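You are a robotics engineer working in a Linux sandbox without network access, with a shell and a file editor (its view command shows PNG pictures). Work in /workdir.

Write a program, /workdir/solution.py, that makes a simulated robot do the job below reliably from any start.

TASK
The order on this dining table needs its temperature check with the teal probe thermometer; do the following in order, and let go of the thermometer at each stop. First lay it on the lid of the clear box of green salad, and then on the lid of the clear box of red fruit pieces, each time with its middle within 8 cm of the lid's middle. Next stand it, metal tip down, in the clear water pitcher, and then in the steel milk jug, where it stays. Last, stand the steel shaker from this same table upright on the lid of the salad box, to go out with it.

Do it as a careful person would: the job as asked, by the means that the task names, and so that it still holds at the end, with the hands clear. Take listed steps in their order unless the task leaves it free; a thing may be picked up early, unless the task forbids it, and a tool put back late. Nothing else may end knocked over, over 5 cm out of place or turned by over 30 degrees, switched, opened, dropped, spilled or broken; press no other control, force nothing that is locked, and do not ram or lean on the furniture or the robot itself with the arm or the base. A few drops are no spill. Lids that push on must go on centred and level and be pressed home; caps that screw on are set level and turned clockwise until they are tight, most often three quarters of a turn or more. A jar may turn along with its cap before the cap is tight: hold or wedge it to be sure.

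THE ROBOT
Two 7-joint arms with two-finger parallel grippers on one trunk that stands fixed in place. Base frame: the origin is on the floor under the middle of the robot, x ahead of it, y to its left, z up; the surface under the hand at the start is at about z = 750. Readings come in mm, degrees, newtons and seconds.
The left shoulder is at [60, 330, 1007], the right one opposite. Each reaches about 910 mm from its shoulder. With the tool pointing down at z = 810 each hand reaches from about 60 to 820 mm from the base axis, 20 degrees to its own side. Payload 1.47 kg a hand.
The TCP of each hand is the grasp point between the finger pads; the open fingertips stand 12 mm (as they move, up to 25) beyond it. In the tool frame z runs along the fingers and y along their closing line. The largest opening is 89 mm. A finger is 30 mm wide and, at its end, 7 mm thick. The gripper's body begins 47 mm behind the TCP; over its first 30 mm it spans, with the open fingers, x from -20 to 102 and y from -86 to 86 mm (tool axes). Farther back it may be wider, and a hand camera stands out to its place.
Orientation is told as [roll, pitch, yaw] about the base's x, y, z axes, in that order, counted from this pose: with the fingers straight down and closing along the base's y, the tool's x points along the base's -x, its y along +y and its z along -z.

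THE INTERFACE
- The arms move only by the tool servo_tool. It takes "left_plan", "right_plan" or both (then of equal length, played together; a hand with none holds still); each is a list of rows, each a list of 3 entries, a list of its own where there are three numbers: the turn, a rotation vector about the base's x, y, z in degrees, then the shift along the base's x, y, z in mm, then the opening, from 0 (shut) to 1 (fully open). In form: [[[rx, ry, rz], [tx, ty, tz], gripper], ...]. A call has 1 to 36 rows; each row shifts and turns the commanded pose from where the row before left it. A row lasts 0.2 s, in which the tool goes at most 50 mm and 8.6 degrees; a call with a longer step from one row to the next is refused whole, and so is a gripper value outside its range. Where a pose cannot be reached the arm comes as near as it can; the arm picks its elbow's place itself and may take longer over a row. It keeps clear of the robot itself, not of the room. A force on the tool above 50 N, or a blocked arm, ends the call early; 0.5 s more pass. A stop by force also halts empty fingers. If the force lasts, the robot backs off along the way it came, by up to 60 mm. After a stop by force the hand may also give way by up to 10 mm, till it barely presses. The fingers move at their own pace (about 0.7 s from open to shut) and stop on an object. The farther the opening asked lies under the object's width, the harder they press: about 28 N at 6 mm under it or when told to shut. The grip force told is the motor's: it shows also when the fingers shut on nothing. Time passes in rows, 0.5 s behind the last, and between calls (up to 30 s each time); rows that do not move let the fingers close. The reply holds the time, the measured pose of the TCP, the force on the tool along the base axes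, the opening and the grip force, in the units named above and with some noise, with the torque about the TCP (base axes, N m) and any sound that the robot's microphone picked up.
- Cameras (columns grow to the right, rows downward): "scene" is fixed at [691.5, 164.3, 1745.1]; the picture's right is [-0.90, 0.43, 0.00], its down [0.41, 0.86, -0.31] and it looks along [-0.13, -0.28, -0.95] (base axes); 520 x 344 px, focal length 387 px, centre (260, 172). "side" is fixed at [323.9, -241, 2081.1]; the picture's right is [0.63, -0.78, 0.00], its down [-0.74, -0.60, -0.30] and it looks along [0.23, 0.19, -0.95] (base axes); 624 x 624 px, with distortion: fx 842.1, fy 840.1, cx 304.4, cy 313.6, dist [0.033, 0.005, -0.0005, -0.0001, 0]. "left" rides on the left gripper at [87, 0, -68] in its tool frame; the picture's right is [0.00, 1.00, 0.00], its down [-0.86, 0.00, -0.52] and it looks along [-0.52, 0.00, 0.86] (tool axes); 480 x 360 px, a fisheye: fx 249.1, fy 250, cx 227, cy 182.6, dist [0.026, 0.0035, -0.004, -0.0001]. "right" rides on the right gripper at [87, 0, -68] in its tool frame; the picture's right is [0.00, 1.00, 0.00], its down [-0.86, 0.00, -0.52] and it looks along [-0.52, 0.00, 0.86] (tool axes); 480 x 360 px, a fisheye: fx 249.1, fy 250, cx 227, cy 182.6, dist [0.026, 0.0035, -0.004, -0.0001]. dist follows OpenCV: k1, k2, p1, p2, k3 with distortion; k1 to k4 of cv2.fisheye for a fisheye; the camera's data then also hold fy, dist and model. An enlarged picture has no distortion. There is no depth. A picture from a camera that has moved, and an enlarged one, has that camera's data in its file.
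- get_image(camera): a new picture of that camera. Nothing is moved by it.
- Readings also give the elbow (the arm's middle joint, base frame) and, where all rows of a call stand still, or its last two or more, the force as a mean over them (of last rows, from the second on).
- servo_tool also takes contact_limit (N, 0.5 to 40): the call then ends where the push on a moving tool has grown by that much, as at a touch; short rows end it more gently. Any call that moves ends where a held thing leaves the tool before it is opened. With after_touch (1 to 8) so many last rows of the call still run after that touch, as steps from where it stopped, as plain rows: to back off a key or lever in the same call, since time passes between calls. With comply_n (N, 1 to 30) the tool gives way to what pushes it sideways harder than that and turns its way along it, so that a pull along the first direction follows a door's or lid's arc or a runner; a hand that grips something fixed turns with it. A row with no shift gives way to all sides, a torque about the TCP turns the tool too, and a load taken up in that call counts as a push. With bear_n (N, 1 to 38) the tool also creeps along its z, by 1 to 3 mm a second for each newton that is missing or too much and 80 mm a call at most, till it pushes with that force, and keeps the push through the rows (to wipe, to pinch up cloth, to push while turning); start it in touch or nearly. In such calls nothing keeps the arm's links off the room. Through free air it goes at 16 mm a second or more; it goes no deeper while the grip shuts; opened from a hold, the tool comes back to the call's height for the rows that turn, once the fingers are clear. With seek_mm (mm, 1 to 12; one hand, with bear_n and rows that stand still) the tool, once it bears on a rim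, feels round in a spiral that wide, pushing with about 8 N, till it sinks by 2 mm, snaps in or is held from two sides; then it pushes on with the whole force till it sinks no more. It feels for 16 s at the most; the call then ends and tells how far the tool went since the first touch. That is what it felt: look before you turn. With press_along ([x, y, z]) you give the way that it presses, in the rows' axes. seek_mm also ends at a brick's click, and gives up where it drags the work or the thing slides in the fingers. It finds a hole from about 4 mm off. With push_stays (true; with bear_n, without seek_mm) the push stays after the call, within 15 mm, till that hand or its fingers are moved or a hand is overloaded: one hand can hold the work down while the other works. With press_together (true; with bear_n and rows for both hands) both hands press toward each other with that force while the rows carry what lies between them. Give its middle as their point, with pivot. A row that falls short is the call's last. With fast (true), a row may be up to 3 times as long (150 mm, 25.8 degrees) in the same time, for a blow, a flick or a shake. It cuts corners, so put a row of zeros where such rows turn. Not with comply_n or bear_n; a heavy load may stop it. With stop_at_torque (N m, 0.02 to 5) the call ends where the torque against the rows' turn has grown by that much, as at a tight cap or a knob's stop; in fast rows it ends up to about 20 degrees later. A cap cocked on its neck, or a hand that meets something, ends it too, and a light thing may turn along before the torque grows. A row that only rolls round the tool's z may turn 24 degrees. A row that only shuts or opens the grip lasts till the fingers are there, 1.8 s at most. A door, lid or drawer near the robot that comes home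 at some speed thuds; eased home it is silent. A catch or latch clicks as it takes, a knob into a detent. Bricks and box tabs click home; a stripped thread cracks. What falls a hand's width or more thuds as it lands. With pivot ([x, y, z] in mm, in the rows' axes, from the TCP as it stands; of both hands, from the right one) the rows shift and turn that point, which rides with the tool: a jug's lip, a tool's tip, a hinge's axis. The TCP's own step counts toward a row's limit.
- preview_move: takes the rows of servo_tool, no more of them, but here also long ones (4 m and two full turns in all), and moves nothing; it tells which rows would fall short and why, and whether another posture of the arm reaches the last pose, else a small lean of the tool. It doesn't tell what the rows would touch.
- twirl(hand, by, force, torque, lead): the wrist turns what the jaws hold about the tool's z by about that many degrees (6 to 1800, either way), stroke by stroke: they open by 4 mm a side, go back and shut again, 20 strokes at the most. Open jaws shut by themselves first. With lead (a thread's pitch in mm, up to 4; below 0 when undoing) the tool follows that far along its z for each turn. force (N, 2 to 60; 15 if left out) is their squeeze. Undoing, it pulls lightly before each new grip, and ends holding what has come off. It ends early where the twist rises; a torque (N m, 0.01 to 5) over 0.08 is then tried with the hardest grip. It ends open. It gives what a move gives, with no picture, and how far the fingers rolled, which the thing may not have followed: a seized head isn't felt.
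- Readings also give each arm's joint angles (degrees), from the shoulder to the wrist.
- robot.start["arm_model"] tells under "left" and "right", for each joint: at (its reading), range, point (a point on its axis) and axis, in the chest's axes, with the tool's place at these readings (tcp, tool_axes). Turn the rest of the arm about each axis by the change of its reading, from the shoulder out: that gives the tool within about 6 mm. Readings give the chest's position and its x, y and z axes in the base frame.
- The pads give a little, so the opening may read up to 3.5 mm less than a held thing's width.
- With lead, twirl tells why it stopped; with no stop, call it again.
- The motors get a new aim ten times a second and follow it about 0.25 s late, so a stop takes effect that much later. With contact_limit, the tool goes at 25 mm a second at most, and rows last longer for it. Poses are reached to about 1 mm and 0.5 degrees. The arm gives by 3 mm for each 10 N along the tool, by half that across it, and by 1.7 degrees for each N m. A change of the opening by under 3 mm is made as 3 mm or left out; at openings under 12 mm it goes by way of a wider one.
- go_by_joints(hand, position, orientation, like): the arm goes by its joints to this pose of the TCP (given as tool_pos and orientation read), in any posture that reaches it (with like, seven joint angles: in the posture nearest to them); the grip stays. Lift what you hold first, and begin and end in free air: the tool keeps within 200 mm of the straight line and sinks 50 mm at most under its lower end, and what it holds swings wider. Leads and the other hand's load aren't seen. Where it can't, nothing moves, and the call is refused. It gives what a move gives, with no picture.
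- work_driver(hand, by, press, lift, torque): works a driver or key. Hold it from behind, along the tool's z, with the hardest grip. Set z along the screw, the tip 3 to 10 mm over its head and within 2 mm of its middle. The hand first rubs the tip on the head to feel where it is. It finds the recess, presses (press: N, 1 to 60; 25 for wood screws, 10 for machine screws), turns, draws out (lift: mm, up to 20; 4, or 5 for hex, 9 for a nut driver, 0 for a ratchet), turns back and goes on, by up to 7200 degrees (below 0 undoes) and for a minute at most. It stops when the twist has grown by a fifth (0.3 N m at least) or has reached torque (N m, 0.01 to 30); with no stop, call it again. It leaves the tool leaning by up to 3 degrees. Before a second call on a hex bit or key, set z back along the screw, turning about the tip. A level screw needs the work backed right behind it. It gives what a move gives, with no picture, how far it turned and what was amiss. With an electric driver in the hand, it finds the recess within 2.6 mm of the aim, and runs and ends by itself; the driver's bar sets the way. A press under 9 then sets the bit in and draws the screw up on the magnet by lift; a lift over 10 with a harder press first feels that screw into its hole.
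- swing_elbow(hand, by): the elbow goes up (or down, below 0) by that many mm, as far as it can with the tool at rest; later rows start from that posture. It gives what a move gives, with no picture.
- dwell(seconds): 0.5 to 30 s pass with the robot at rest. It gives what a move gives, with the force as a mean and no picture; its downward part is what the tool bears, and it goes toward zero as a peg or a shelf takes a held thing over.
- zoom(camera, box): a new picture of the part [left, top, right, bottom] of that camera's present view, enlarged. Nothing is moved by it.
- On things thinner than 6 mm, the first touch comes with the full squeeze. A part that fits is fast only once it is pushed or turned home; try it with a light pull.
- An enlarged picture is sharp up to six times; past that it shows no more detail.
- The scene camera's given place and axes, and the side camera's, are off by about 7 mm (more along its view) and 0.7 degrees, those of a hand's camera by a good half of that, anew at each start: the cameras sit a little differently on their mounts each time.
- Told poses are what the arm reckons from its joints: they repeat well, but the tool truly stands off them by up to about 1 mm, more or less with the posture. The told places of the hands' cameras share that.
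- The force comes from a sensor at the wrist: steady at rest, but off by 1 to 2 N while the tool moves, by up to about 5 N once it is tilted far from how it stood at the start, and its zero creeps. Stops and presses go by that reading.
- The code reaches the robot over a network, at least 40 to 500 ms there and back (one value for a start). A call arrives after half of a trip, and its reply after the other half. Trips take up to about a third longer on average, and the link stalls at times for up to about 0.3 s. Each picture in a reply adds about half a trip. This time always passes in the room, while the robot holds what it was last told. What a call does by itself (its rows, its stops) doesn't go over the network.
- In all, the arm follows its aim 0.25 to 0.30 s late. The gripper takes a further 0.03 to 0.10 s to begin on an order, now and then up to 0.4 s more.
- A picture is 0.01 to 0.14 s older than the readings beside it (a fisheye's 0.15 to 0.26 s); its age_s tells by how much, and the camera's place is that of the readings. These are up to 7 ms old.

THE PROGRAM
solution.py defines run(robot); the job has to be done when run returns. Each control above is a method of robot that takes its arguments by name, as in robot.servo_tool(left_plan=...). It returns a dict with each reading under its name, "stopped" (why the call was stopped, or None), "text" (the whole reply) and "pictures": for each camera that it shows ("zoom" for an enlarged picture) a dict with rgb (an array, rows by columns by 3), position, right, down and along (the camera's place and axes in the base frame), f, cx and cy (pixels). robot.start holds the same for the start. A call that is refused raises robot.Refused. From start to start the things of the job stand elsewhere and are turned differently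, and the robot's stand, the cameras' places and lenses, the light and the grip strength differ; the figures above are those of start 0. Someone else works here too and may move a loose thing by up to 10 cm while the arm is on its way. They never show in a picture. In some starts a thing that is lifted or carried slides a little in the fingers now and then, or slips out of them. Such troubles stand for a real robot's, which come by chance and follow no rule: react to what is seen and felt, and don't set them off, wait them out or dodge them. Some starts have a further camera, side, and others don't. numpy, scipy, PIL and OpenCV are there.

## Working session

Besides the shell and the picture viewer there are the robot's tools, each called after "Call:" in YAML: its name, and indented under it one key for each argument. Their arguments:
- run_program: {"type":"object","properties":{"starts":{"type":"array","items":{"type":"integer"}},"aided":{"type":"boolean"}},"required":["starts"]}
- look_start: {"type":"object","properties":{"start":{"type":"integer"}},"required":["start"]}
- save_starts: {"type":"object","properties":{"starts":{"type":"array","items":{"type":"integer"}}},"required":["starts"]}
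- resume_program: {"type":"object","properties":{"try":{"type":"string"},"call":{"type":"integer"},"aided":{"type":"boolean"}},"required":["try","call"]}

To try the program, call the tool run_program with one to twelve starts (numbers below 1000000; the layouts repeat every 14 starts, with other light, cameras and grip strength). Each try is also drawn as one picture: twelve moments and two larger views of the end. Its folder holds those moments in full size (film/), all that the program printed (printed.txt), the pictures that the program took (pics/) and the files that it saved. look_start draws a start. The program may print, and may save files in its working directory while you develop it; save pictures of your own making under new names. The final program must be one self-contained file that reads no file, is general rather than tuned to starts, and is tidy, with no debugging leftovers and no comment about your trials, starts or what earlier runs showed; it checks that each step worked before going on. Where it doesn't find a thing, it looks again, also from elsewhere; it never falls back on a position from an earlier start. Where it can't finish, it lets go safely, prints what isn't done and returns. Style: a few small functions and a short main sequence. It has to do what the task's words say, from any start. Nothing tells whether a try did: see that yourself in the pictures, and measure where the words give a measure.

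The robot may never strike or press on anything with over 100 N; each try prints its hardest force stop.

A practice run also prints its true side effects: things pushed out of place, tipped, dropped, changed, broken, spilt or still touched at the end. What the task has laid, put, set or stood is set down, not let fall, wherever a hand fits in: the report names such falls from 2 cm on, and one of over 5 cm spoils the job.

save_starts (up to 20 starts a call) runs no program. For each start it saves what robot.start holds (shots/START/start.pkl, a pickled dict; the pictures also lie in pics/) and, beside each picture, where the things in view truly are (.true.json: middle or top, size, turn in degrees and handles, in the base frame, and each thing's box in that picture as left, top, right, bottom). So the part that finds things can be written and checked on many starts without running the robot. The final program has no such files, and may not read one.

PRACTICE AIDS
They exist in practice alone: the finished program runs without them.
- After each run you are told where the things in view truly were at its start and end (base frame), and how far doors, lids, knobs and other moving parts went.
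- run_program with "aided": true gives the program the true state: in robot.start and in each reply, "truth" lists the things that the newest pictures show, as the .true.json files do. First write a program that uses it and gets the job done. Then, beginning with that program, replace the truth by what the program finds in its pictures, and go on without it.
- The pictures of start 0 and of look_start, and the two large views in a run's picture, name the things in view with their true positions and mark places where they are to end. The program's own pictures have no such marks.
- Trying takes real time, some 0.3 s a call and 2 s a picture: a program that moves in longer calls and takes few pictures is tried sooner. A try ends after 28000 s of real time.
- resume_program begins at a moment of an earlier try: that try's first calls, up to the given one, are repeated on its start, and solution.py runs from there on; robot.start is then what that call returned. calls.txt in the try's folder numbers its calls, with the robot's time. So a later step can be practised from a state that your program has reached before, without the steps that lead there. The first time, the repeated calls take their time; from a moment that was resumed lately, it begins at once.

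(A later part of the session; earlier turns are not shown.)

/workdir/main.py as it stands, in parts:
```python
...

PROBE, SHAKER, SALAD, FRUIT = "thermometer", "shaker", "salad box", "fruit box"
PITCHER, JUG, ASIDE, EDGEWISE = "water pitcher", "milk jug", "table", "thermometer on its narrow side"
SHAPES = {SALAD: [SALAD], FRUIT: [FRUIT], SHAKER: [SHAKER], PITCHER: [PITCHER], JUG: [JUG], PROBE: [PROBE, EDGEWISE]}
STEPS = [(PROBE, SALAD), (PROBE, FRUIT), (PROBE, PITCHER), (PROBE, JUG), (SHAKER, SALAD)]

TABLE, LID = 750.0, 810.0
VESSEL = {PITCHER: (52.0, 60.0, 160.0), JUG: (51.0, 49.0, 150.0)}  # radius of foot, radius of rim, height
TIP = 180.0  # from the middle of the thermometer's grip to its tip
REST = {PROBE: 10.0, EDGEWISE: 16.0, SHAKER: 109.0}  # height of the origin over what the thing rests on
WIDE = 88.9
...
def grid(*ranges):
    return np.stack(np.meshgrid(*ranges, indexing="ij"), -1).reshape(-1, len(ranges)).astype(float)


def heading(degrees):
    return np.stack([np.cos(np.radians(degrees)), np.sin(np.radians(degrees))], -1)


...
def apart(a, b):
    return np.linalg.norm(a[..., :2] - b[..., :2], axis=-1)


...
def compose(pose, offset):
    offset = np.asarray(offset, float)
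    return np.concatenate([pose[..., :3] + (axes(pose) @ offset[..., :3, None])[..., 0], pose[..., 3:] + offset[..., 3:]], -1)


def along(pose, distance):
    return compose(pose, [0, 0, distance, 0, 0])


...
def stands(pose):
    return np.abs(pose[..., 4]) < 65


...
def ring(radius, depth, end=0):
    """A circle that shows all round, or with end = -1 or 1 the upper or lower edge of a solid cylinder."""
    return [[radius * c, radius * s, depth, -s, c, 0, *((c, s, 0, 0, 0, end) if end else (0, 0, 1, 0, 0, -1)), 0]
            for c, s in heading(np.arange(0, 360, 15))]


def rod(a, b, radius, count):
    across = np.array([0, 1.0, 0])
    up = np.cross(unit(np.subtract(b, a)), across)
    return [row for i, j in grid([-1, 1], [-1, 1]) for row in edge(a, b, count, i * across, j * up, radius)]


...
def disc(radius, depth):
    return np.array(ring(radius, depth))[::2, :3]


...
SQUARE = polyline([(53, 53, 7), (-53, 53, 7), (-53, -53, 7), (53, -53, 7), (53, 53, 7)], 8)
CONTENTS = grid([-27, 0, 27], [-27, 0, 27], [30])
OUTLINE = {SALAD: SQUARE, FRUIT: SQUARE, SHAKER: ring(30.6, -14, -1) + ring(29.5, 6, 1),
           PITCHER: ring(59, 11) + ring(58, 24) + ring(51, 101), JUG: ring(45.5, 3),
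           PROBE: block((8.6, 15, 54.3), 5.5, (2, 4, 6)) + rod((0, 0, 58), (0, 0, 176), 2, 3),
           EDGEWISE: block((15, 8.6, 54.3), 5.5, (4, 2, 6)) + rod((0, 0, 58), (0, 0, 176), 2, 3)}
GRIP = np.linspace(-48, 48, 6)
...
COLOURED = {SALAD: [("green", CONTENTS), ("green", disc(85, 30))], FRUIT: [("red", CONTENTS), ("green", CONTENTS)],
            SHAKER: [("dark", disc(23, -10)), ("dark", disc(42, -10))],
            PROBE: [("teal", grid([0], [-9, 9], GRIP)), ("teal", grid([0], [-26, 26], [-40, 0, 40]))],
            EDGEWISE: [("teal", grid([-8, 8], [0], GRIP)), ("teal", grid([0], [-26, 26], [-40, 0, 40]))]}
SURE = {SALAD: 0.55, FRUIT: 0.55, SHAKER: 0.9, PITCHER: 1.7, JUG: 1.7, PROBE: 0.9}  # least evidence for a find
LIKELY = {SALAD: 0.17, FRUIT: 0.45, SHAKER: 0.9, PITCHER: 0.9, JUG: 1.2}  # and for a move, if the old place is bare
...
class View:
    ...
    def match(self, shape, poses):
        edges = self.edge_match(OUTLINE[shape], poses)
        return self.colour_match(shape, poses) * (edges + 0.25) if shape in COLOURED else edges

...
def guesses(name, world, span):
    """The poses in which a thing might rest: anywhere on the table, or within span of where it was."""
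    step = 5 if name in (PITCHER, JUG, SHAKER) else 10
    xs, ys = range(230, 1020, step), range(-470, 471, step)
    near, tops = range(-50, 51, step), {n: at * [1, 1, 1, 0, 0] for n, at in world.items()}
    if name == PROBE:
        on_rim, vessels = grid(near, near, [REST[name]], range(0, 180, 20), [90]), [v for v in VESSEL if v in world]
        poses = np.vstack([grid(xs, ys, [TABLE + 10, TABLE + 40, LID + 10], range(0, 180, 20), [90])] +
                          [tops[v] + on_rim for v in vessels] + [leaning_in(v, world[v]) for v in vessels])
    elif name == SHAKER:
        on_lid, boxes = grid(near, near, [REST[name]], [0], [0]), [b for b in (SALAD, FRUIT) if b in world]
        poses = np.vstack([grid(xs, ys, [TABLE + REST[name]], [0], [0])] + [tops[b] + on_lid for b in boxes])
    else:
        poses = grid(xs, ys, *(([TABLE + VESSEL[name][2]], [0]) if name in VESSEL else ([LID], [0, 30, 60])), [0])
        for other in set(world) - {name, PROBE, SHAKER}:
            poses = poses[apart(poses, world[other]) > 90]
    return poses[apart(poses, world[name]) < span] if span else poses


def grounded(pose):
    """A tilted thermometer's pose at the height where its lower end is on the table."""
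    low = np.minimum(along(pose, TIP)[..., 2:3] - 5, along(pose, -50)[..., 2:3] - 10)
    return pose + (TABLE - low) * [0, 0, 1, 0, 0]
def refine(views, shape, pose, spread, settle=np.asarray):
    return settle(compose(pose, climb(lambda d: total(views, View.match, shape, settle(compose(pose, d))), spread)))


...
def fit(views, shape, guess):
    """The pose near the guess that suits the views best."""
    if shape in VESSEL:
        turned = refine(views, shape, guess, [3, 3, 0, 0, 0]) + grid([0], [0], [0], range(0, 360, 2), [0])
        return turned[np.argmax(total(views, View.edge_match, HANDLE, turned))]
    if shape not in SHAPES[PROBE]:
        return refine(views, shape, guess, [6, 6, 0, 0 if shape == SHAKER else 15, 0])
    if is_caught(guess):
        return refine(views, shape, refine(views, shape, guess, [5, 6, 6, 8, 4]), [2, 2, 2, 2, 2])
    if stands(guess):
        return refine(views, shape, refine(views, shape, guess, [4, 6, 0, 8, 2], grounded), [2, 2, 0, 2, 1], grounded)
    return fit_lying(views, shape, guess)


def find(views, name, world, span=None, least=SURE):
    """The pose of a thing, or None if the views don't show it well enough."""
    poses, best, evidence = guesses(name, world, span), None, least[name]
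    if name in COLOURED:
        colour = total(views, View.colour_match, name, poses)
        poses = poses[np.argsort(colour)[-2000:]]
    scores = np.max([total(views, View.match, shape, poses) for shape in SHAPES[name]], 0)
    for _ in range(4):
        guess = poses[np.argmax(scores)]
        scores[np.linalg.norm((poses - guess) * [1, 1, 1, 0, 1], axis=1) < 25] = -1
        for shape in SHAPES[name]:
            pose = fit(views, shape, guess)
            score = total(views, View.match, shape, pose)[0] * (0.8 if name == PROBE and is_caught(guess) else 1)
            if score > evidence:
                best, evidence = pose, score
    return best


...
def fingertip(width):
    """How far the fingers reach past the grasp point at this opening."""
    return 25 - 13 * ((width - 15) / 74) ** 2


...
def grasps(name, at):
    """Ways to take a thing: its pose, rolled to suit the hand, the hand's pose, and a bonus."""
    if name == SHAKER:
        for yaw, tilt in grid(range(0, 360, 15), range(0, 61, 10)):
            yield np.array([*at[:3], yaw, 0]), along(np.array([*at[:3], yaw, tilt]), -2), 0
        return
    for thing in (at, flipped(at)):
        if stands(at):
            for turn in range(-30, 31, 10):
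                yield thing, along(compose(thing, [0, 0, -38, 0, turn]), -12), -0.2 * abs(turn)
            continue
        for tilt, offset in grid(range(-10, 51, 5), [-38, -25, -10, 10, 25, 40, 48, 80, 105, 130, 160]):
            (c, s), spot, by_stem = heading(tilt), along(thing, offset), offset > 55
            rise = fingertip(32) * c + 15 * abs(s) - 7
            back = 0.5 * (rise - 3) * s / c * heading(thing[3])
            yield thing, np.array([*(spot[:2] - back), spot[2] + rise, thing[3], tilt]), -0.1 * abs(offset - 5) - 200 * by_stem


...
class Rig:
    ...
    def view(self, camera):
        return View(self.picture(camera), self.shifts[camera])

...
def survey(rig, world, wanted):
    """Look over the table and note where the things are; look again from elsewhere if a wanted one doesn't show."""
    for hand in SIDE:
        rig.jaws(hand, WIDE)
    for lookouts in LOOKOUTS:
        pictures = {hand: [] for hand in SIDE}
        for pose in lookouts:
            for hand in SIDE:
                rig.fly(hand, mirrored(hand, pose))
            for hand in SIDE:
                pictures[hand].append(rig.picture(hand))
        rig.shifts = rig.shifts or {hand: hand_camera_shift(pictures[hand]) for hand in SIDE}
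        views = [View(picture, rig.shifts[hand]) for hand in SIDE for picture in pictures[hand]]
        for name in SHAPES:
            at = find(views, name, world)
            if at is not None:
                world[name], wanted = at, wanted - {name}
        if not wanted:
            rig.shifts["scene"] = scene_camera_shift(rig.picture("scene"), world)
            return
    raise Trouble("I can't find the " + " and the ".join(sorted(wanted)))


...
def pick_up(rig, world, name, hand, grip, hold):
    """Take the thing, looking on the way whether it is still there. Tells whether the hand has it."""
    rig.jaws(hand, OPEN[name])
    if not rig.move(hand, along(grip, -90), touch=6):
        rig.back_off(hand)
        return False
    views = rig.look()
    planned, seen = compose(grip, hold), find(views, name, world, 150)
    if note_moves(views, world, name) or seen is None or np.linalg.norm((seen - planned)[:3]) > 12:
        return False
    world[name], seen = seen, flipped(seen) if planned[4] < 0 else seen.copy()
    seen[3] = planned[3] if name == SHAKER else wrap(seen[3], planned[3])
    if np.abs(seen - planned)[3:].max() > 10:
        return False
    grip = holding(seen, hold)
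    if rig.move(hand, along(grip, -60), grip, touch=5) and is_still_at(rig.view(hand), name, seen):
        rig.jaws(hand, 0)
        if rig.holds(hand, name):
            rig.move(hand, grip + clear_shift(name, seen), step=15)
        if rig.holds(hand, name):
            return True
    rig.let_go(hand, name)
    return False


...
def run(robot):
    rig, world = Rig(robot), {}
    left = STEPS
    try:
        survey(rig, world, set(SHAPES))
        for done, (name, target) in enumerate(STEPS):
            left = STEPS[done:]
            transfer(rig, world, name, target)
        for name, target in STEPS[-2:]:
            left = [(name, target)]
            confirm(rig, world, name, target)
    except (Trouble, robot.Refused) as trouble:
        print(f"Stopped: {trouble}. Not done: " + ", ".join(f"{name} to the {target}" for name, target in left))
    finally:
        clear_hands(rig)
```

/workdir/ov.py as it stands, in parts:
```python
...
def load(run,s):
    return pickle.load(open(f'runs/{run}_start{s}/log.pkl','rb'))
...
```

View /workdir/v/ov.png

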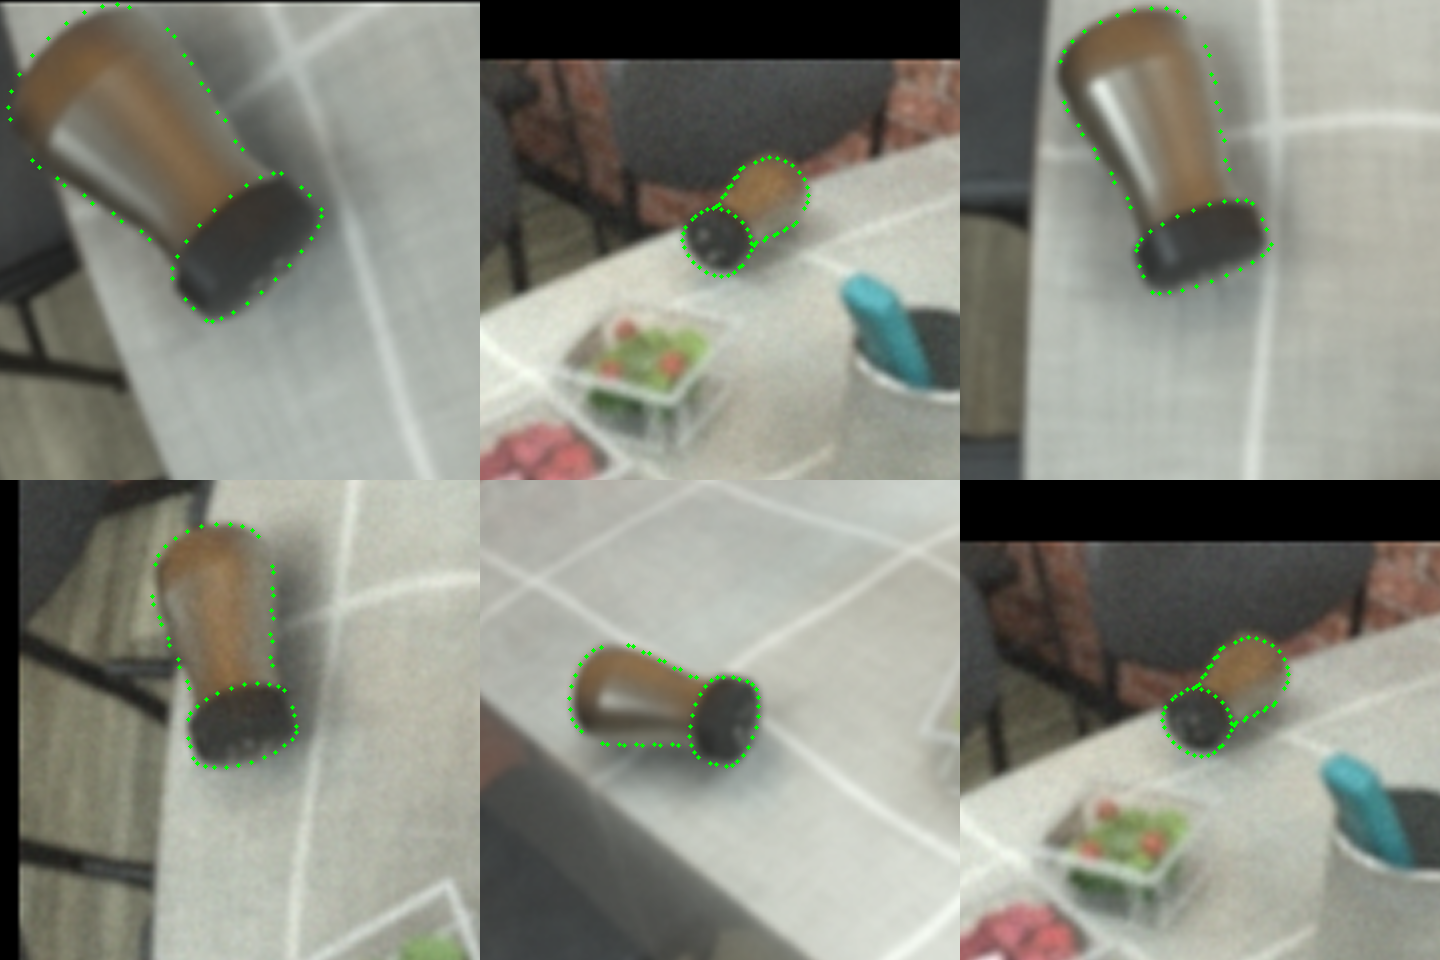

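```bash
cd /workdir && cp main.py main_v21.py && python3 - <<'E'
s = open('main.py').read()
def rep(a, b, n=1):
    global s
    assert s.count(a) == n, (s.count(a), a)
    s = s.replace(a, b)
rep('''PROBE, SHAKER, SALAD, FRUIT = "thermometer", "shaker", "salad box", "fruit box"
PITCHER, JUG, ASIDE, EDGEWISE = "water pitcher", "milk jug", "table", "thermometer on its narrow side"
SHAPES = {SALAD: [SALAD], FRUIT: [FRUIT], SHAKER: [SHAKER], PITCHER: [PITCHER], JUG: [JUG], PROBE: [PROBE, EDGEWISE]}
''', '''THINGS = "salad box", "fruit box", "shaker", "water pitcher", "milk jug", "thermometer"
SALAD, FRUIT, SHAKER, PITCHER, JUG, PROBE = THINGS
ASIDE, EDGEWISE, TOPPLED = "table", "thermometer on its narrow side", "shaker on its side"
SHAPES = {name: [name] for name in (*THINGS, TOPPLED)} | {PROBE: [PROBE, EDGEWISE]}
''')
rep('SHAKER: 109.0}', 'SHAKER: 109.0, TOPPLED: 32.0}')
rep('''CONTENTS = grid([-27, 0, 27], [-27, 0, 27], [30])
OUTLINE = {SALAD: SQUARE, FRUIT: SQUARE, SHAKER: ring(30.6, -14, -1) + ring(29.5, 6, 1),
''', '''CONTENTS = grid([-27, 0, 27], [-27, 0, 27], [30])
CAP = ring(30.6, -14, -1) + ring(29.5, 6, 1)
BELLY = ring(33, 109, 1) + [row for z in range(30, 91, 10) for row in rod((0, 0, z - 5), (0, 0, z + 5), 21 + z / 6, 1)]
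OUTLINE = {SALAD: SQUARE, FRUIT: SQUARE, SHAKER: CAP, TOPPLED: CAP + BELLY,
''')
rep('''            SHAKER: [("dark", disc(23, -10)), ("dark", disc(42, -10))],
''', '''            SHAKER: [("dark", disc(23, -10)), ("dark", disc(42, -10))],
            TOPPLED: [("dark", disc(20, -5)), ("dark", grid([0], [-45, 45], [-50, -25, 0]))],
''')
rep('SHAKER: 0.9, PITCHER: 1.7, JUG: 1.7, PROBE: 0.9}', 'SHAKER: 0.9, TOPPLED: 1.0, PITCHER: 1.7, JUG: 1.7, PROBE: 0.9}')
rep('''    near, tops = range(-50, 51, step), {n: at * [1, 1, 1, 0, 0] for n, at in world.items()}
    if name == PROBE:
        on_rim, vessels = grid(near, near, [REST[name]], range(0, 180, 20), [90]), [v for v in VESSEL if v in world]
''', '''    near, tops = range(-50, 51, step), {n: at * [1, 1, 1, 0, 0] for n, at in world.items()}
    boxes, vessels, in_the_way = [b for b in (SALAD, FRUIT) if b in world], [v for v in VESSEL if v in world], []
    if name == PROBE:
        on_rim = grid(near, near, [REST[name]], range(0, 180, 20), [90])
''')
rep('''    elif name == SHAKER:
        on_lid, boxes = grid(near, near, [REST[name]], [0], [0]), [b for b in (SALAD, FRUIT) if b in world]
        poses = np.vstack([grid(xs, ys, [TABLE + REST[name]], [0], [0])] + [tops[b] + on_lid for b in boxes])
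    else:
        poses = grid(xs, ys, *(([TABLE + VESSEL[name][2]], [0]) if name in VESSEL else ([LID], [0, 30, 60])), [0])
        for other in set(world) - {name, PROBE, SHAKER}:
            poses = poses[apart(poses, world[other]) > 90]
''', '''    elif name in (SHAKER, TOPPLED):
        turns = ([0], [0]) if name == SHAKER else (range(0, 360, 15), [90])
        on_lid, in_the_way = grid(near, near, [REST[name]], *turns), vessels
        poses = np.vstack([grid(xs, ys, [TABLE + REST[name]], *turns)] + [tops[b] + on_lid for b in boxes])
    else:
        poses = grid(xs, ys, *(([TABLE + VESSEL[name][2]], [0]) if name in VESSEL else ([LID], [0, 30, 60])), [0])
        in_the_way = set(boxes + vessels) - {name}
    for other in in_the_way:
        poses = poses[apart(poses, world[other]) > 85]
''')
rep('''                best, evidence = pose, score
    return best
''', '''                best, evidence = pose, score
    return find(views, TOPPLED, world) if best is None and name == SHAKER and least is SURE else best
''')
rep('''    if name == SHAKER:
        for yaw, tilt in grid''', '''    if name == SHAKER and stands(at):
        for yaw, tilt in grid''')
rep('''        if stands(at):
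            for turn in range(-30, 31, 10):
                yield thing, along(compose(thing, [0, 0, -38, 0, turn]), -12), -0.2 * abs(turn)
            continue
        for tilt, offset in grid(range(-10, 51, 5), [-38, -25, -10, 10, 25, 40, 48, 80, 105, 130, 160]):
            (c, s), spot, by_stem = heading(tilt), along(thing, offset), offset > 55
            rise = fingertip(32) * c + 15 * abs(s) - 7
            back = 0.5 * (rise - 3) * s / c * heading(thing[3])
            yield thing, np.array([*(spot[:2] - back), spot[2] + rise, thing[3], tilt]), -0.1 * abs(offset - 5) - 200 * by_stem
''', '''        if name == SHAKER:
            for tilt in range(-30, 61, 15):
                yield thing, np.array([*thing[:4], tilt]), 0
        elif stands(at):
            for turn in range(-30, 31, 10):
                yield thing, along(compose(thing, [0, 0, -38, 0, turn]), -12), -0.2 * abs(turn)
        else:
            for tilt, offset in grid(range(-10, 51, 5), [-38, -25, -10, 10, 25, 40, 48, 80, 105, 130, 160]):
                (c, s), spot, by_stem = heading(tilt), along(thing, offset), offset > 55
                rise = fingertip(32) * c + 15 * abs(s) - 7
                x, y = spot[:2] - 0.5 * (rise - 3) * s / c * heading(thing[3])
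                yield thing, np.array([x, y, spot[2] + rise, thing[3], tilt]), -0.1 * abs(offset - 5) - 200 * by_stem
''')
rep('''    if name == SHAKER:
        return poses
''', '''    if name == SHAKER:
        return np.vstack([poses, poses + [0, 0, REST[TOPPLED] - REST[SHAKER], 0, 90]]) if target == ASIDE else poses
''')
rep('''        for name in SHAPES:
''', '''        for name in THINGS:
''')
rep('set(SHAPES))', 'set(THINGS))')
rep('seen[3] = planned[3] if name == SHAKER else', 'seen[3] = planned[3] if name == SHAKER and stands(seen) else')
open('main.py', 'w').write(s)
E
python3 --version; python3 - <<'E'
from ov import *
import time
D=load('021',74)
for c in D['calls']:
    if c['f']=='find' and c['name']==SHAKER:
        V=[view(D,i) for i in c['ids']]; t=time.time(); o=find(V,SHAKER,c['world']); t=time.time()-t
        o2=find(V,TOPPLED,c['world'],None,{TOPPLED:0})
        print(c['ids'], None if o is None else o.round(1), o2.round(1), [round(float(v.match(TOPPLED,o2[None])[0]),2) for v in V], round(t,1))
E
```

```text
Python 3.13.15
[0, 2, 4, 1, 3, 5] [441.5 228.5 859.    0.    0. ] [ 775.8 -432.4  773.7  300.8   90. ] [0.29, 0.23, 0.42, 0.21, 0.24, 0.24] 0.9
[47, 48, 49] [441.4 230.1 859.    0.    0. ] [447.6 399.  718.6   8.9  90. ] [0.48, 0.2, 0.55] 0.4
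[51, 52, 53] [849.9 200.2 780.   22.2  90. ] [849.9 200.2 780.   22.2  90. ] [1.09, 0.68, 0.11] 1.9
[54, 56, 58, 55, 57, 59] [850.3 199.  781.7  22.6  90. ] [850.3 199.  781.7  22.6  90. ] [0.0, 1.25, 0.99, 0.44, 0.89, 0.65] 3.6
[61, 63, 65, 62, 64, 66] [850.2 199.1 781.4  22.3  90. ] [850.2 199.1 781.4  22.3  90. ] [0.0, 1.3, 0.99, 0.43, 0.86, 0.61] 3.6
```

```bash
cd /workdir && python3 - <<'E'
s = open('main.py').read()
a='''    if shape not in SHAPES[PROBE]:
'''
assert s.count(a)==1
s=s.replace(a,'''    if shape == TOPPLED:
        return refine(views, shape, guess, [0, 6, 6, 10, 0])
'''+a)
open('main.py','w').write(s)
E
cat > ev9.py <<'E'
from ov import *
import glob
for f in sorted(glob.glob('runs/021*/log.pkl')+glob.glob('runs/014*/log.pkl'))[int(sys.argv[1])::2]:
    D=pickle.load(open(f,'rb')); out=[]
    for c in D['calls']:
        if c['f']=='find' and c['name']==SHAKER:
            V=[view(D,i) for i in c['ids']]; W=D['calls'][-1]['world']
            o=find(V,TOPPLED,W,None,{TOPPLED:0}); ev=[float(v.match(TOPPLED,o[None])[0]) for v in V]
            out.append('%d: %s %.2f/%.2f'%(len(V),o[:3].round().astype(int),sum(ev),max(ev)))
    print(f[5:-8],*out,flush=True)
E
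export OMP_NUM_THREADS=1 OPENBLAS_NUM_THREADS=1; python3 ev9.py 0 & python3 ev9.py 1; wait
```

```text
014_start55 6: [ 775 -423  782] 1.51/0.41 3: [444  84 842] 1.06/0.78 3: [ 343 -425  782] 1.06/0.76 3: [ 342 -427  782] 1.21/0.73
014_start57 6: [378  81 782] 1.44/0.63 3: [664 300 782] 1.04/0.43 3: [855  44 842] 1.10/0.60 3: [806  59 842] 1.14/0.63
014_start58 6: [382 433 782] 1.43/0.63 3: [458 314 782] 1.16/0.52 3: [410 127 782] 1.16/0.43 3: [382 433 782] 1.24/0.71
014_start59 6: [450  99 782] 1.49/0.44 3: [456 352 782] 1.11/0.52 3: [769 360 782] 0.94/0.79 3: [775  86 842] 0.94/0.57
014_start60 6: [ 682 -423  782] 1.49/0.32 3: [416 467 782] 1.10/0.77 3: [529  42 782] 0.99/0.42 3: [ 483 -424  782] 1.27/0.50
014_start61 6: [ 480 -422  782] 1.61/0.53 3: [ 436 -416  782] 1.03/0.63 3: [291   4 782] 1.05/0.78 3: [375 324 782] 1.12/0.67
014_start62 6: [380  23 782] 1.45/0.35 3: [454 198 782] 1.09/0.61 3: [704  61 842] 1.11/0.67 3: [ 857 -430  782] 1.04/0.69
014_start63 6: [381 109 782] 1.25/0.34 3: [404 251 782] 1.26/0.59 3: [678  93 842] 1.14/0.46 3: [690  89 782] 0.88/0.44
014_start64 6: [442 167 782] 1.47/0.35 3: [450 196 782] 1.31/0.64 3: [ 744 -334  782] 1.14/0.57 3: [441 402 782] 0.98/0.68
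014_start65 6: [ 680 -320  782] 1.47/0.45 3: [377 170 782] 1.12/0.74 3: [659 148 842] 1.10/0.52 3: [380 432 782] 0.93/0.64
014_start66 6: [ 778 -420  782] 1.48/0.42 3: [ 801 -421  782] 1.22/0.68 3: [568  56 842] 1.06/0.56 3: [ 813 -422  782] 0.93/0.43
014_start67 6: [429  97 782] 1.31/0.38 3: [302 137 782] 1.06/0.69 3: [746  72 842] 1.18/0.44 3: [ 947 -426  782] 0.96/0.46
021_start68 6: [ 562 -382  782] 1.35/0.40 3: [ 509 -411  782] 0.98/0.80 3: [449  71 782] 1.05/0.47 3: [ 509 -410  782] 0.99/0.79
021_start69 6: [ 786 -422  782] 1.44/0.50 3: [456  69 782] 1.04/0.43 3: [ 407 -418  782] 0.95/0.69 3: [ 406 -428  782] 1.24/0.72
021_start70 6: [750 303 782] 1.39/0.63 3: [602  21 782] 0.86/0.33 3: [ 936 -424  782] 0.88/0.48 3: [891 -13 842] 1.11/0.57
021_start71 6: [ 482 -425  782] 1.48/0.59 3: [339 216 782] 1.20/0.65 3: [339 215 782] 1.21/0.65 3: [342 213 782] 1.28/0.56 3: [816  68 842] 0.96/0.35 3: [847  23 842] 1.22/0.64
021_start72 6: [ 423 -411  782] 1.48/0.87 3: [429 447 782] 1.11/0.68 3: [429 448 782] 1.11/0.68 3: [404 145 782] 0.97/0.50 3: [383 131 782] 0.92/0.51 3: [ 450 -462  782] 1.00/0.88
021_start73 6: [410  63 782] 1.56/0.42 3: [463 353 782] 1.18/0.50 3: [762  96 842] 1.05/0.57 3: [773  87 842] 0.95/0.51
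021_start75 6: [ 482 -422  782] 1.53/0.53 3: [528 301 782] 1.06/0.58 3: [503 -50 842] 1.20/0.49 3: [ 864 -431  782] 1.09/0.64
021_start74 6: [ 475 -425  782] 1.56/0.45 3: [301 133 782] 1.14/0.63 3: [847 199 782] 1.96/1.13 6: [848 199 782] 4.34/1.20 6: [849 199 782] 4.28/1.26
```

```bash
cd /workdir && python3 - <<'E'
s = open('main.py').read()
def rep(a, b, n=1):
    global s
    assert s.count(a) == n, (s.count(a), a)
    s = s.replace(a, b)
rep('TOPPLED: 1.0, ', '')
rep('''    return find(views, TOPPLED, world) if best is None and name == SHAKER and least is SURE else best
''', '''    if best is None and name == SHAKER and least is SURE:
        return find(views, TOPPLED, world, None, {TOPPLED: 0.8 * np.sqrt(len(views))})
    return best
''')
open('main.py','w').write(s)
E
cat main.py dbg.py > solution.py; echo 'STEPS = STEPS[4:]' >> solution.py
```

```text
(no output)
```

Call:
resume_program:
  try: "021_start74"
  call: 132
  aided: true

```text
start 74: the program ran to its end; ended at 1126 s after 310 calls; force stops 0; side effects: shaker tipped; picture: runs/022_start74/film.png
truly, at the start (base frame, mm): probe thermometer middle [378.0, -152.0, 760.0], turned -111.0 degrees; salad box middle [676.0, 75.0, 780.0], turned -155.0 degrees; fruit box middle [534.0, 20.0, 780.0], turned 88.0 degrees; water pitcher top [540.0, -300.0, 754.0], turned -100.0 degrees; oregano shaker middle [440.0, 230.0, 815.0], turned 0.0 degrees; water pitcher middle [540.0, -329.0, 830.0], turned 0.0 degrees; milk jug middle [750.0, -171.0, 825.0], turned 65.0 degrees
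truly, at the end (base frame, mm): probe thermometer middle [715.0, -158.0, 859.0], turned -177.0 degrees; salad box middle [673.0, 73.0, 780.0], turned -156.0 degrees; fruit box middle [534.0, 20.0, 780.0], turned 88.0 degrees; water pitcher top [540.0, -300.0, 754.0], turned -101.0 degrees; oregano shaker middle [898.0, 206.0, 784.0], turned -73.0 degrees; water pitcher middle [539.0, -329.0, 830.0], turned -1.0 degrees
Stopped: I can't get hold of the shaker where it is. Not done: shaker to the salad box
```

Call:
resume_program:
  try: "012_start46"
  call: 243
  aided: true

```text
start 46: the program ran to its end; ended at 580 s after 46 calls; force stops 0; side effects: shaker tipped; shaker was dropped, not set down; picture: runs/023_start46/film.png
truly, at the start (base frame, mm): probe thermometer middle [378.0, -152.0, 760.0], turned -111.0 degrees; salad box middle [676.0, 75.0, 780.0], turned -155.0 degrees; fruit box middle [534.0, 20.0, 780.0], turned 88.0 degrees; water pitcher top [540.0, -300.0, 754.0], turned -100.0 degrees; oregano shaker middle [440.0, 230.0, 815.0], turned 0.0 degrees; water pitcher middle [540.0, -329.0, 830.0], turned 0.0 degrees; milk jug middle [750.0, -171.0, 825.0], turned 65.0 degrees
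truly, at the end (base frame, mm): probe thermometer middle [716.0, -157.0, 859.0], turned -179.0 degrees; salad box middle [678.0, 77.0, 780.0], turned -154.0 degrees; fruit box middle [533.0, 20.0, 780.0], turned 88.0 degrees; water pitcher top [540.0, -300.0, 754.0], turned -100.0 degrees; oregano shaker middle [653.0, -106.0, 784.0], turned 143.0 degrees; water pitcher middle [540.0, -329.0, 830.0], turned 0.0 degrees
Stopped: I can't get hold of the shaker where it is. Not done: shaker to the salad box
```

Call:
resume_program:
  try: "012_start51"
  call: 201
  aided: true

```text
refused: try: one of 019_start106, 020_start106, 021_start75, 021_start68, 021_start70, 021_start73, 021_start71, 021_start74, 021_start69, 021_start72, 022_start74, 023_start46
```

```bash
cd /workdir && grep -vE "find (salad|fruit|water|milk|therm)" runs/022_start74/notes.txt | cut -c1-200 | head -90; grep -vE "find (salad|fruit|water|milk|therm)" runs/023_start46/notes.txt | cut -c1-200 | head
```

```text
    find shaker [0, 2, 4, 1, 3, 5] [848.3, 199.0, 782.0, 21.8, 90.0] ev [0.0, 0.95, 1.16, 0.84, 0.79, 0.67] err [-40.7, -19.0, -46.0, 0.0, -3.0] BAD (3.8s)
shaker -> salad box: ('left', [848.3, 199.0, 782.0, -158.2, -30.0], [0.0, 0.0, 0.0, 0.0, -60.0]) t=382 (15.0s)
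    find shaker [7, 8, 9] [846.4, 201.4, 782.0, 23.7, 90.0] ev [1.18, 0.6, 0.07] err [-42.6, -16.6, -46.0, 0.0, -3.0] BAD (1.7s)
    still True [10] (0.0s)
  pick True width 63.5 (45.2s)
  carry None width 63.5 (1.3s)
  carry None width 63.5 (1.3s)
  carry None width 63.5 (1.4s)
  carry None width 63.5 (1.3s)
  carry None width 63.5 (1.3s)
  carry None width 63.5 (1.4s)
  carry [848.3, 199.0, 782.0, -158.2, -90.0] width 63.5 (4.8s)
  lower True off [-0.2, 0.7, 0.5, 0.1, -0.4] (13.3s)
    find shaker [11, 12, 13] [626.3, 296.1, 859.0, 0.0, 0.0] ev [0.0, 0.07, 0.92] err [-265.7, 84.1, 31.0, 0.0, -93.0] BAD (0.4s)
shaker -> salad box: ('left', [625.9, 296.1, 861.0, -0.0, 10.0], [-0.0, 0.0, 2.0, 0.0, -10.0]) t=455 (23.1s)
    find shaker [14, 15, 16] None (1.8s)
  pick False width 88.5 (15.4s)
    find shaker [17, 18, 19] None (1.8s)
    find shaker [20, 22, 24, 21, 23, 25] [850.8, 194.4, 782.0, 20.0, 90.0] ev [0.0, 0.87, 1.17, 0.71, 0.82, 0.69] err [-41.2, -17.6, -46.0, 0.0, -3.0] BAD (3.8s)
shaker -> salad box: None t=497 (0.0s)
shaker -> table: ('left', [850.8, 194.4, 782.0, 20.0, 30.0], [0.0, 0.0, 0.0, 0.0, 60.0]) t=526 (16.6s)
    find shaker [27, 28, 29] [848.5, 195.1, 782.0, 20.7, 90.0] ev [0.47, 0.62, 0.09] err [-43.5, -16.9, -46.0, 0.0, -3.0] BAD (1.8s)
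    still False [30] (0.0s)
  pick False width 88.5 (50.3s)
    find shaker [31, 32, 33] [849.2, 190.3, 782.0, 15.4, 90.0] ev [0.39, 0.62, 0.09] err [-42.8, -21.7, -46.0, 0.0, -3.0] BAD (1.9s)
shaker -> salad box: None t=551 (0.0s)
shaker -> table: ('left', [849.2, 190.3, 782.0, 15.4, 45.0], [0.0, 0.0, 0.0, 0.0, 45.0]) t=551 (6.6s)
    find shaker [34, 35, 36] [851.0, 195.4, 782.0, 21.6, 90.0] ev [0.49, 0.7, 0.15] err [-41.0, -16.6, -46.0, 0.0, -3.0] BAD (1.8s)
    still False [37] (0.0s)
  pick False width 88.5 (39.9s)
    find shaker [38, 39, 40] [850.6, 193.6, 782.0, 22.6, 90.0] ev [0.52, 0.62, 0.16] err [-41.4, -18.4, -46.0, 0.0, -3.0] BAD (1.8s)
    find shaker [41, 43, 45, 42, 44, 46] [851.2, 194.6, 782.0, 20.0, 90.0] ev [0.0, 0.94, 1.17, 0.77, 0.76, 0.69] err [-40.8, -17.4, -46.0, 0.0, -3.0] BAD (3.7s)
shaker -> salad box: None t=608 (0.0s)
shaker -> table: None t=608 (0.1s)
    find shaker [48, 50, 52, 49, 51, 53] [851.1, 194.9, 782.0, 20.0, 90.0] ev [0.0, 0.96, 1.14, 0.72, 0.76, 0.69] err [-40.9, -17.1, -46.0, 0.0, -3.0] BAD (3.5s)
shaker -> salad box: ('left', [851.1, 194.9, 782.0, -160.0, -30.0], [0.0, 0.0, 0.0, 0.0, -60.0]) t=678 (15.0s)
    find shaker [55, 56, 57] [849.3, 197.0, 782.0, 18.9, 90.0] ev [1.15, 0.57, 0.1] err [-42.7, -15.0, -46.0, 0.0, -3.0] BAD (1.7s)
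    still True [58] (0.0s)
  pick True width 63.1 (45.7s)
  carry None width 63.1 (1.3s)
  carry None width 63.1 (1.3s)
  carry None width 63.1 (1.3s)
  carry None width 63.1 (1.3s)
  carry None width 63.1 (1.3s)
  carry None width 63.1 (1.3s)
  carry [851.1, 194.9, 782.0, -160.0, -90.0] width 63.1 (5.3s)
    move left short by [0.9, -0.3, -24.2, -0.0, -0.0] stopped in row 5 (left hand): the force on the tool changed by as much as was asked; the commanded pose now li 63.1 t 727.3
  lower True off [-0.4, -0.3, 30.9, 0.0, -0.1] (10.1s)
    find shaker [59, 60, 61] [852.5, 193.6, 782.0, 19.8, 90.0] ev [1.1, 0.63, 0.11] err [-42.5, -16.4, -46.0, 0.0, -3.0] BAD (1.9s)
shaker -> salad box: None t=736 (0.0s)
shaker -> table: ('left', [852.5, 193.6, 782.0, 19.8, 30.0], [0.0, 0.0, 0.0, 0.0, 60.0]) t=751 (28.9s)
    find shaker [62, 63, 64] [852.3, 186.7, 782.0, 16.5, 90.0] ev [0.39, 0.63, 0.03] err [-42.7, -23.3, -46.0, 0.0, -3.0] BAD (1.8s)
    still False [65] (0.0s)
  pick False width 88.9 (52.9s)
    find shaker [66, 67, 68] None (1.8s)
    find shaker [69, 71, 73, 70, 72, 74] [854.5, 191.5, 782.0, 20.8, 90.0] ev [0.0, 0.94, 1.11, 0.5, 0.84, 0.73] err [-40.5, -18.5, -46.0, 0.0, -3.0] BAD (3.6s)
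shaker -> salad box: None t=808 (0.0s)
shaker -> table: ('left', [854.5, 191.5, 782.0, 20.8, 45.0], [0.0, 0.0, 0.0, 0.0, 45.0]) t=834 (16.1s)
    find shaker [76, 77, 78] [853.1, 191.4, 782.0, 22.1, 90.0] ev [0.57, 0.66, 0.16] err [-41.9, -18.6, -46.0, 0.0, -3.0] BAD (1.7s)
    still False [79] (0.0s)
  pick False width 88.9 (54.3s)
    find shaker [80, 81, 82] [855.6, 191.0, 782.0, 23.9, 90.0] ev [0.41, 0.7, 0.16] err [-39.4, -19.0, -46.0, 0.0, -3.0] BAD (1.8s)
    find shaker [83, 85, 87, 84, 86, 88] [854.5, 191.5, 782.0, 20.7, 90.0] ev [0.0, 0.98, 1.08, 0.46, 0.85, 0.75] err [-40.5, -18.5, -46.0, 0.0, -3.0] BAD (3.5s)
shaker -> salad box: None t=891 (0.0s)
shaker -> table: None t=891 (0.1s)
    find shaker [90, 92, 94, 91, 93, 95] [854.6, 191.6, 782.0, 20.6, 90.0] ev [0.0, 0.95, 1.03, 0.48, 0.82, 0.7] err [-40.4, -18.4, -46.0, 0.0, -3.0] BAD (3.5s)
shaker -> salad box: ('left', [854.6, 191.6, 782.0, -159.4, -30.0], [0.0, 0.0, 0.0, 0.0, -60.0]) t=961 (18.4s)
    find shaker [97, 98, 99] [852.9, 193.5, 782.0, 20.0, 90.0] ev [1.2, 0.66, 0.08] err [-42.1, -16.5, -46.0, 0.0, -3.0] BAD (1.7s)
    still True [100] (0.0s)
  pick True width 63.1 (49.7s)
  carry None width 63.1 (1.2s)
  carry None width 63.1 (1.2s)
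  carry None width 63.1 (1.2s)
  carry None width 63.1 (1.2s)
  carry None width 63.1 (1.2s)
  carry None width 63.1 (1.3s)
  carry [854.6, 191.6, 782.0, -159.4, -90.0] width 63.1 (5.8s)
  lower True off [0.6, -0.6, 0.5, -0.0, -0.2] (14.7s)
    find shaker [101, 102, 103] [855.2, 189.3, 782.0, 20.0, 90.0] ev [1.29, 0.61, 0.09] err [-42.8, -16.7, -46.0, 0.0, -3.0] BAD (1.7s)
shaker -> salad box: None t=1020 (0.0s)
shaker -> table: ('left', [855.2, 189.3, 782.0, 20.0, 30.0], [0.0, 0.0, 0.0, 0.0, 60.0]) t=1035 (28.5s)
    find shaker [104, 105, 106] None (1.8s)
  pick False width 88.9 (23.7s)
    find shaker [107, 108, 109] [854.8, 183.5, 782.0, 15.9, 90.0] ev [0.37, 0.63, 0.07] err [-43.2, -22.5, -46.0, 0.0, -3.0] BAD (1.8s)
shaker -> salad box: None t=1044 (0.0s)
shaker -> table: ('left', [854.8, 183.5, 782.0, 15.9, 45.0], [0.0, 0.0, 0.0, 0.0, 45.0]) t=1044 (6.8s)
    find shaker [110, 111, 112] [858.7, 188.1, 782.0, 23.8, 90.0] ev [0.4, 0.79, 0.17] err [-39.3, -17.9, -46.0, 0.0, -3.0] BAD (1.7s)
    still False [113] (0.0s)
  pick False width 88.9 (45.9s)
    find shaker [114, 115, 116] [857.9, 186.6, 782.0, 24.2, 90.0] ev [0.45, 0.7, 0.21] err [-40.1, -19.4, -46.0, 0.0, -3.0] BAD (1.8s)
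    find shaker [0, 2, 4, 1, 3, 5] [736.8, -192.8, 859.0, 0.0, 0.0] ev [0.58, 0.42, 0.0, 0.0, 0.04, 0.0] err [83.8, -86.8, 31.0, 0.0, -93.0] BAD (0.9s)
shaker -> salad box: None t=472 (0.3s)
shaker -> table: None t=472 (0.3s)
    find shaker [7, 9, 11, 8, 10, 12] [622.0, -146.8, 782.0, 52.7, 90.0] ev [0.02, 0.05, 0.01, 0.45, 0.58, 0.39] err [-31.0, -40.8, -46.0, 0.0, -3.0] BAD (3.8s)
shaker -> salad box: None t=515 (0.0s)
shaker -> table: None t=515 (0.0s)
    find shaker [14, 16, 18, 15, 17, 19] [622.0, -146.5, 782.0, 52.7, 90.0] ev [0.02, 0.06, 0.01, 0.5, 0.52, 0.41] err [-31.0, -40.5, -46.0, 0.0, -3.0] BAD (3.7s)
shaker -> salad box: None t=560 (0.0s)
shaker -> table: None t=560 (0.0s)
```

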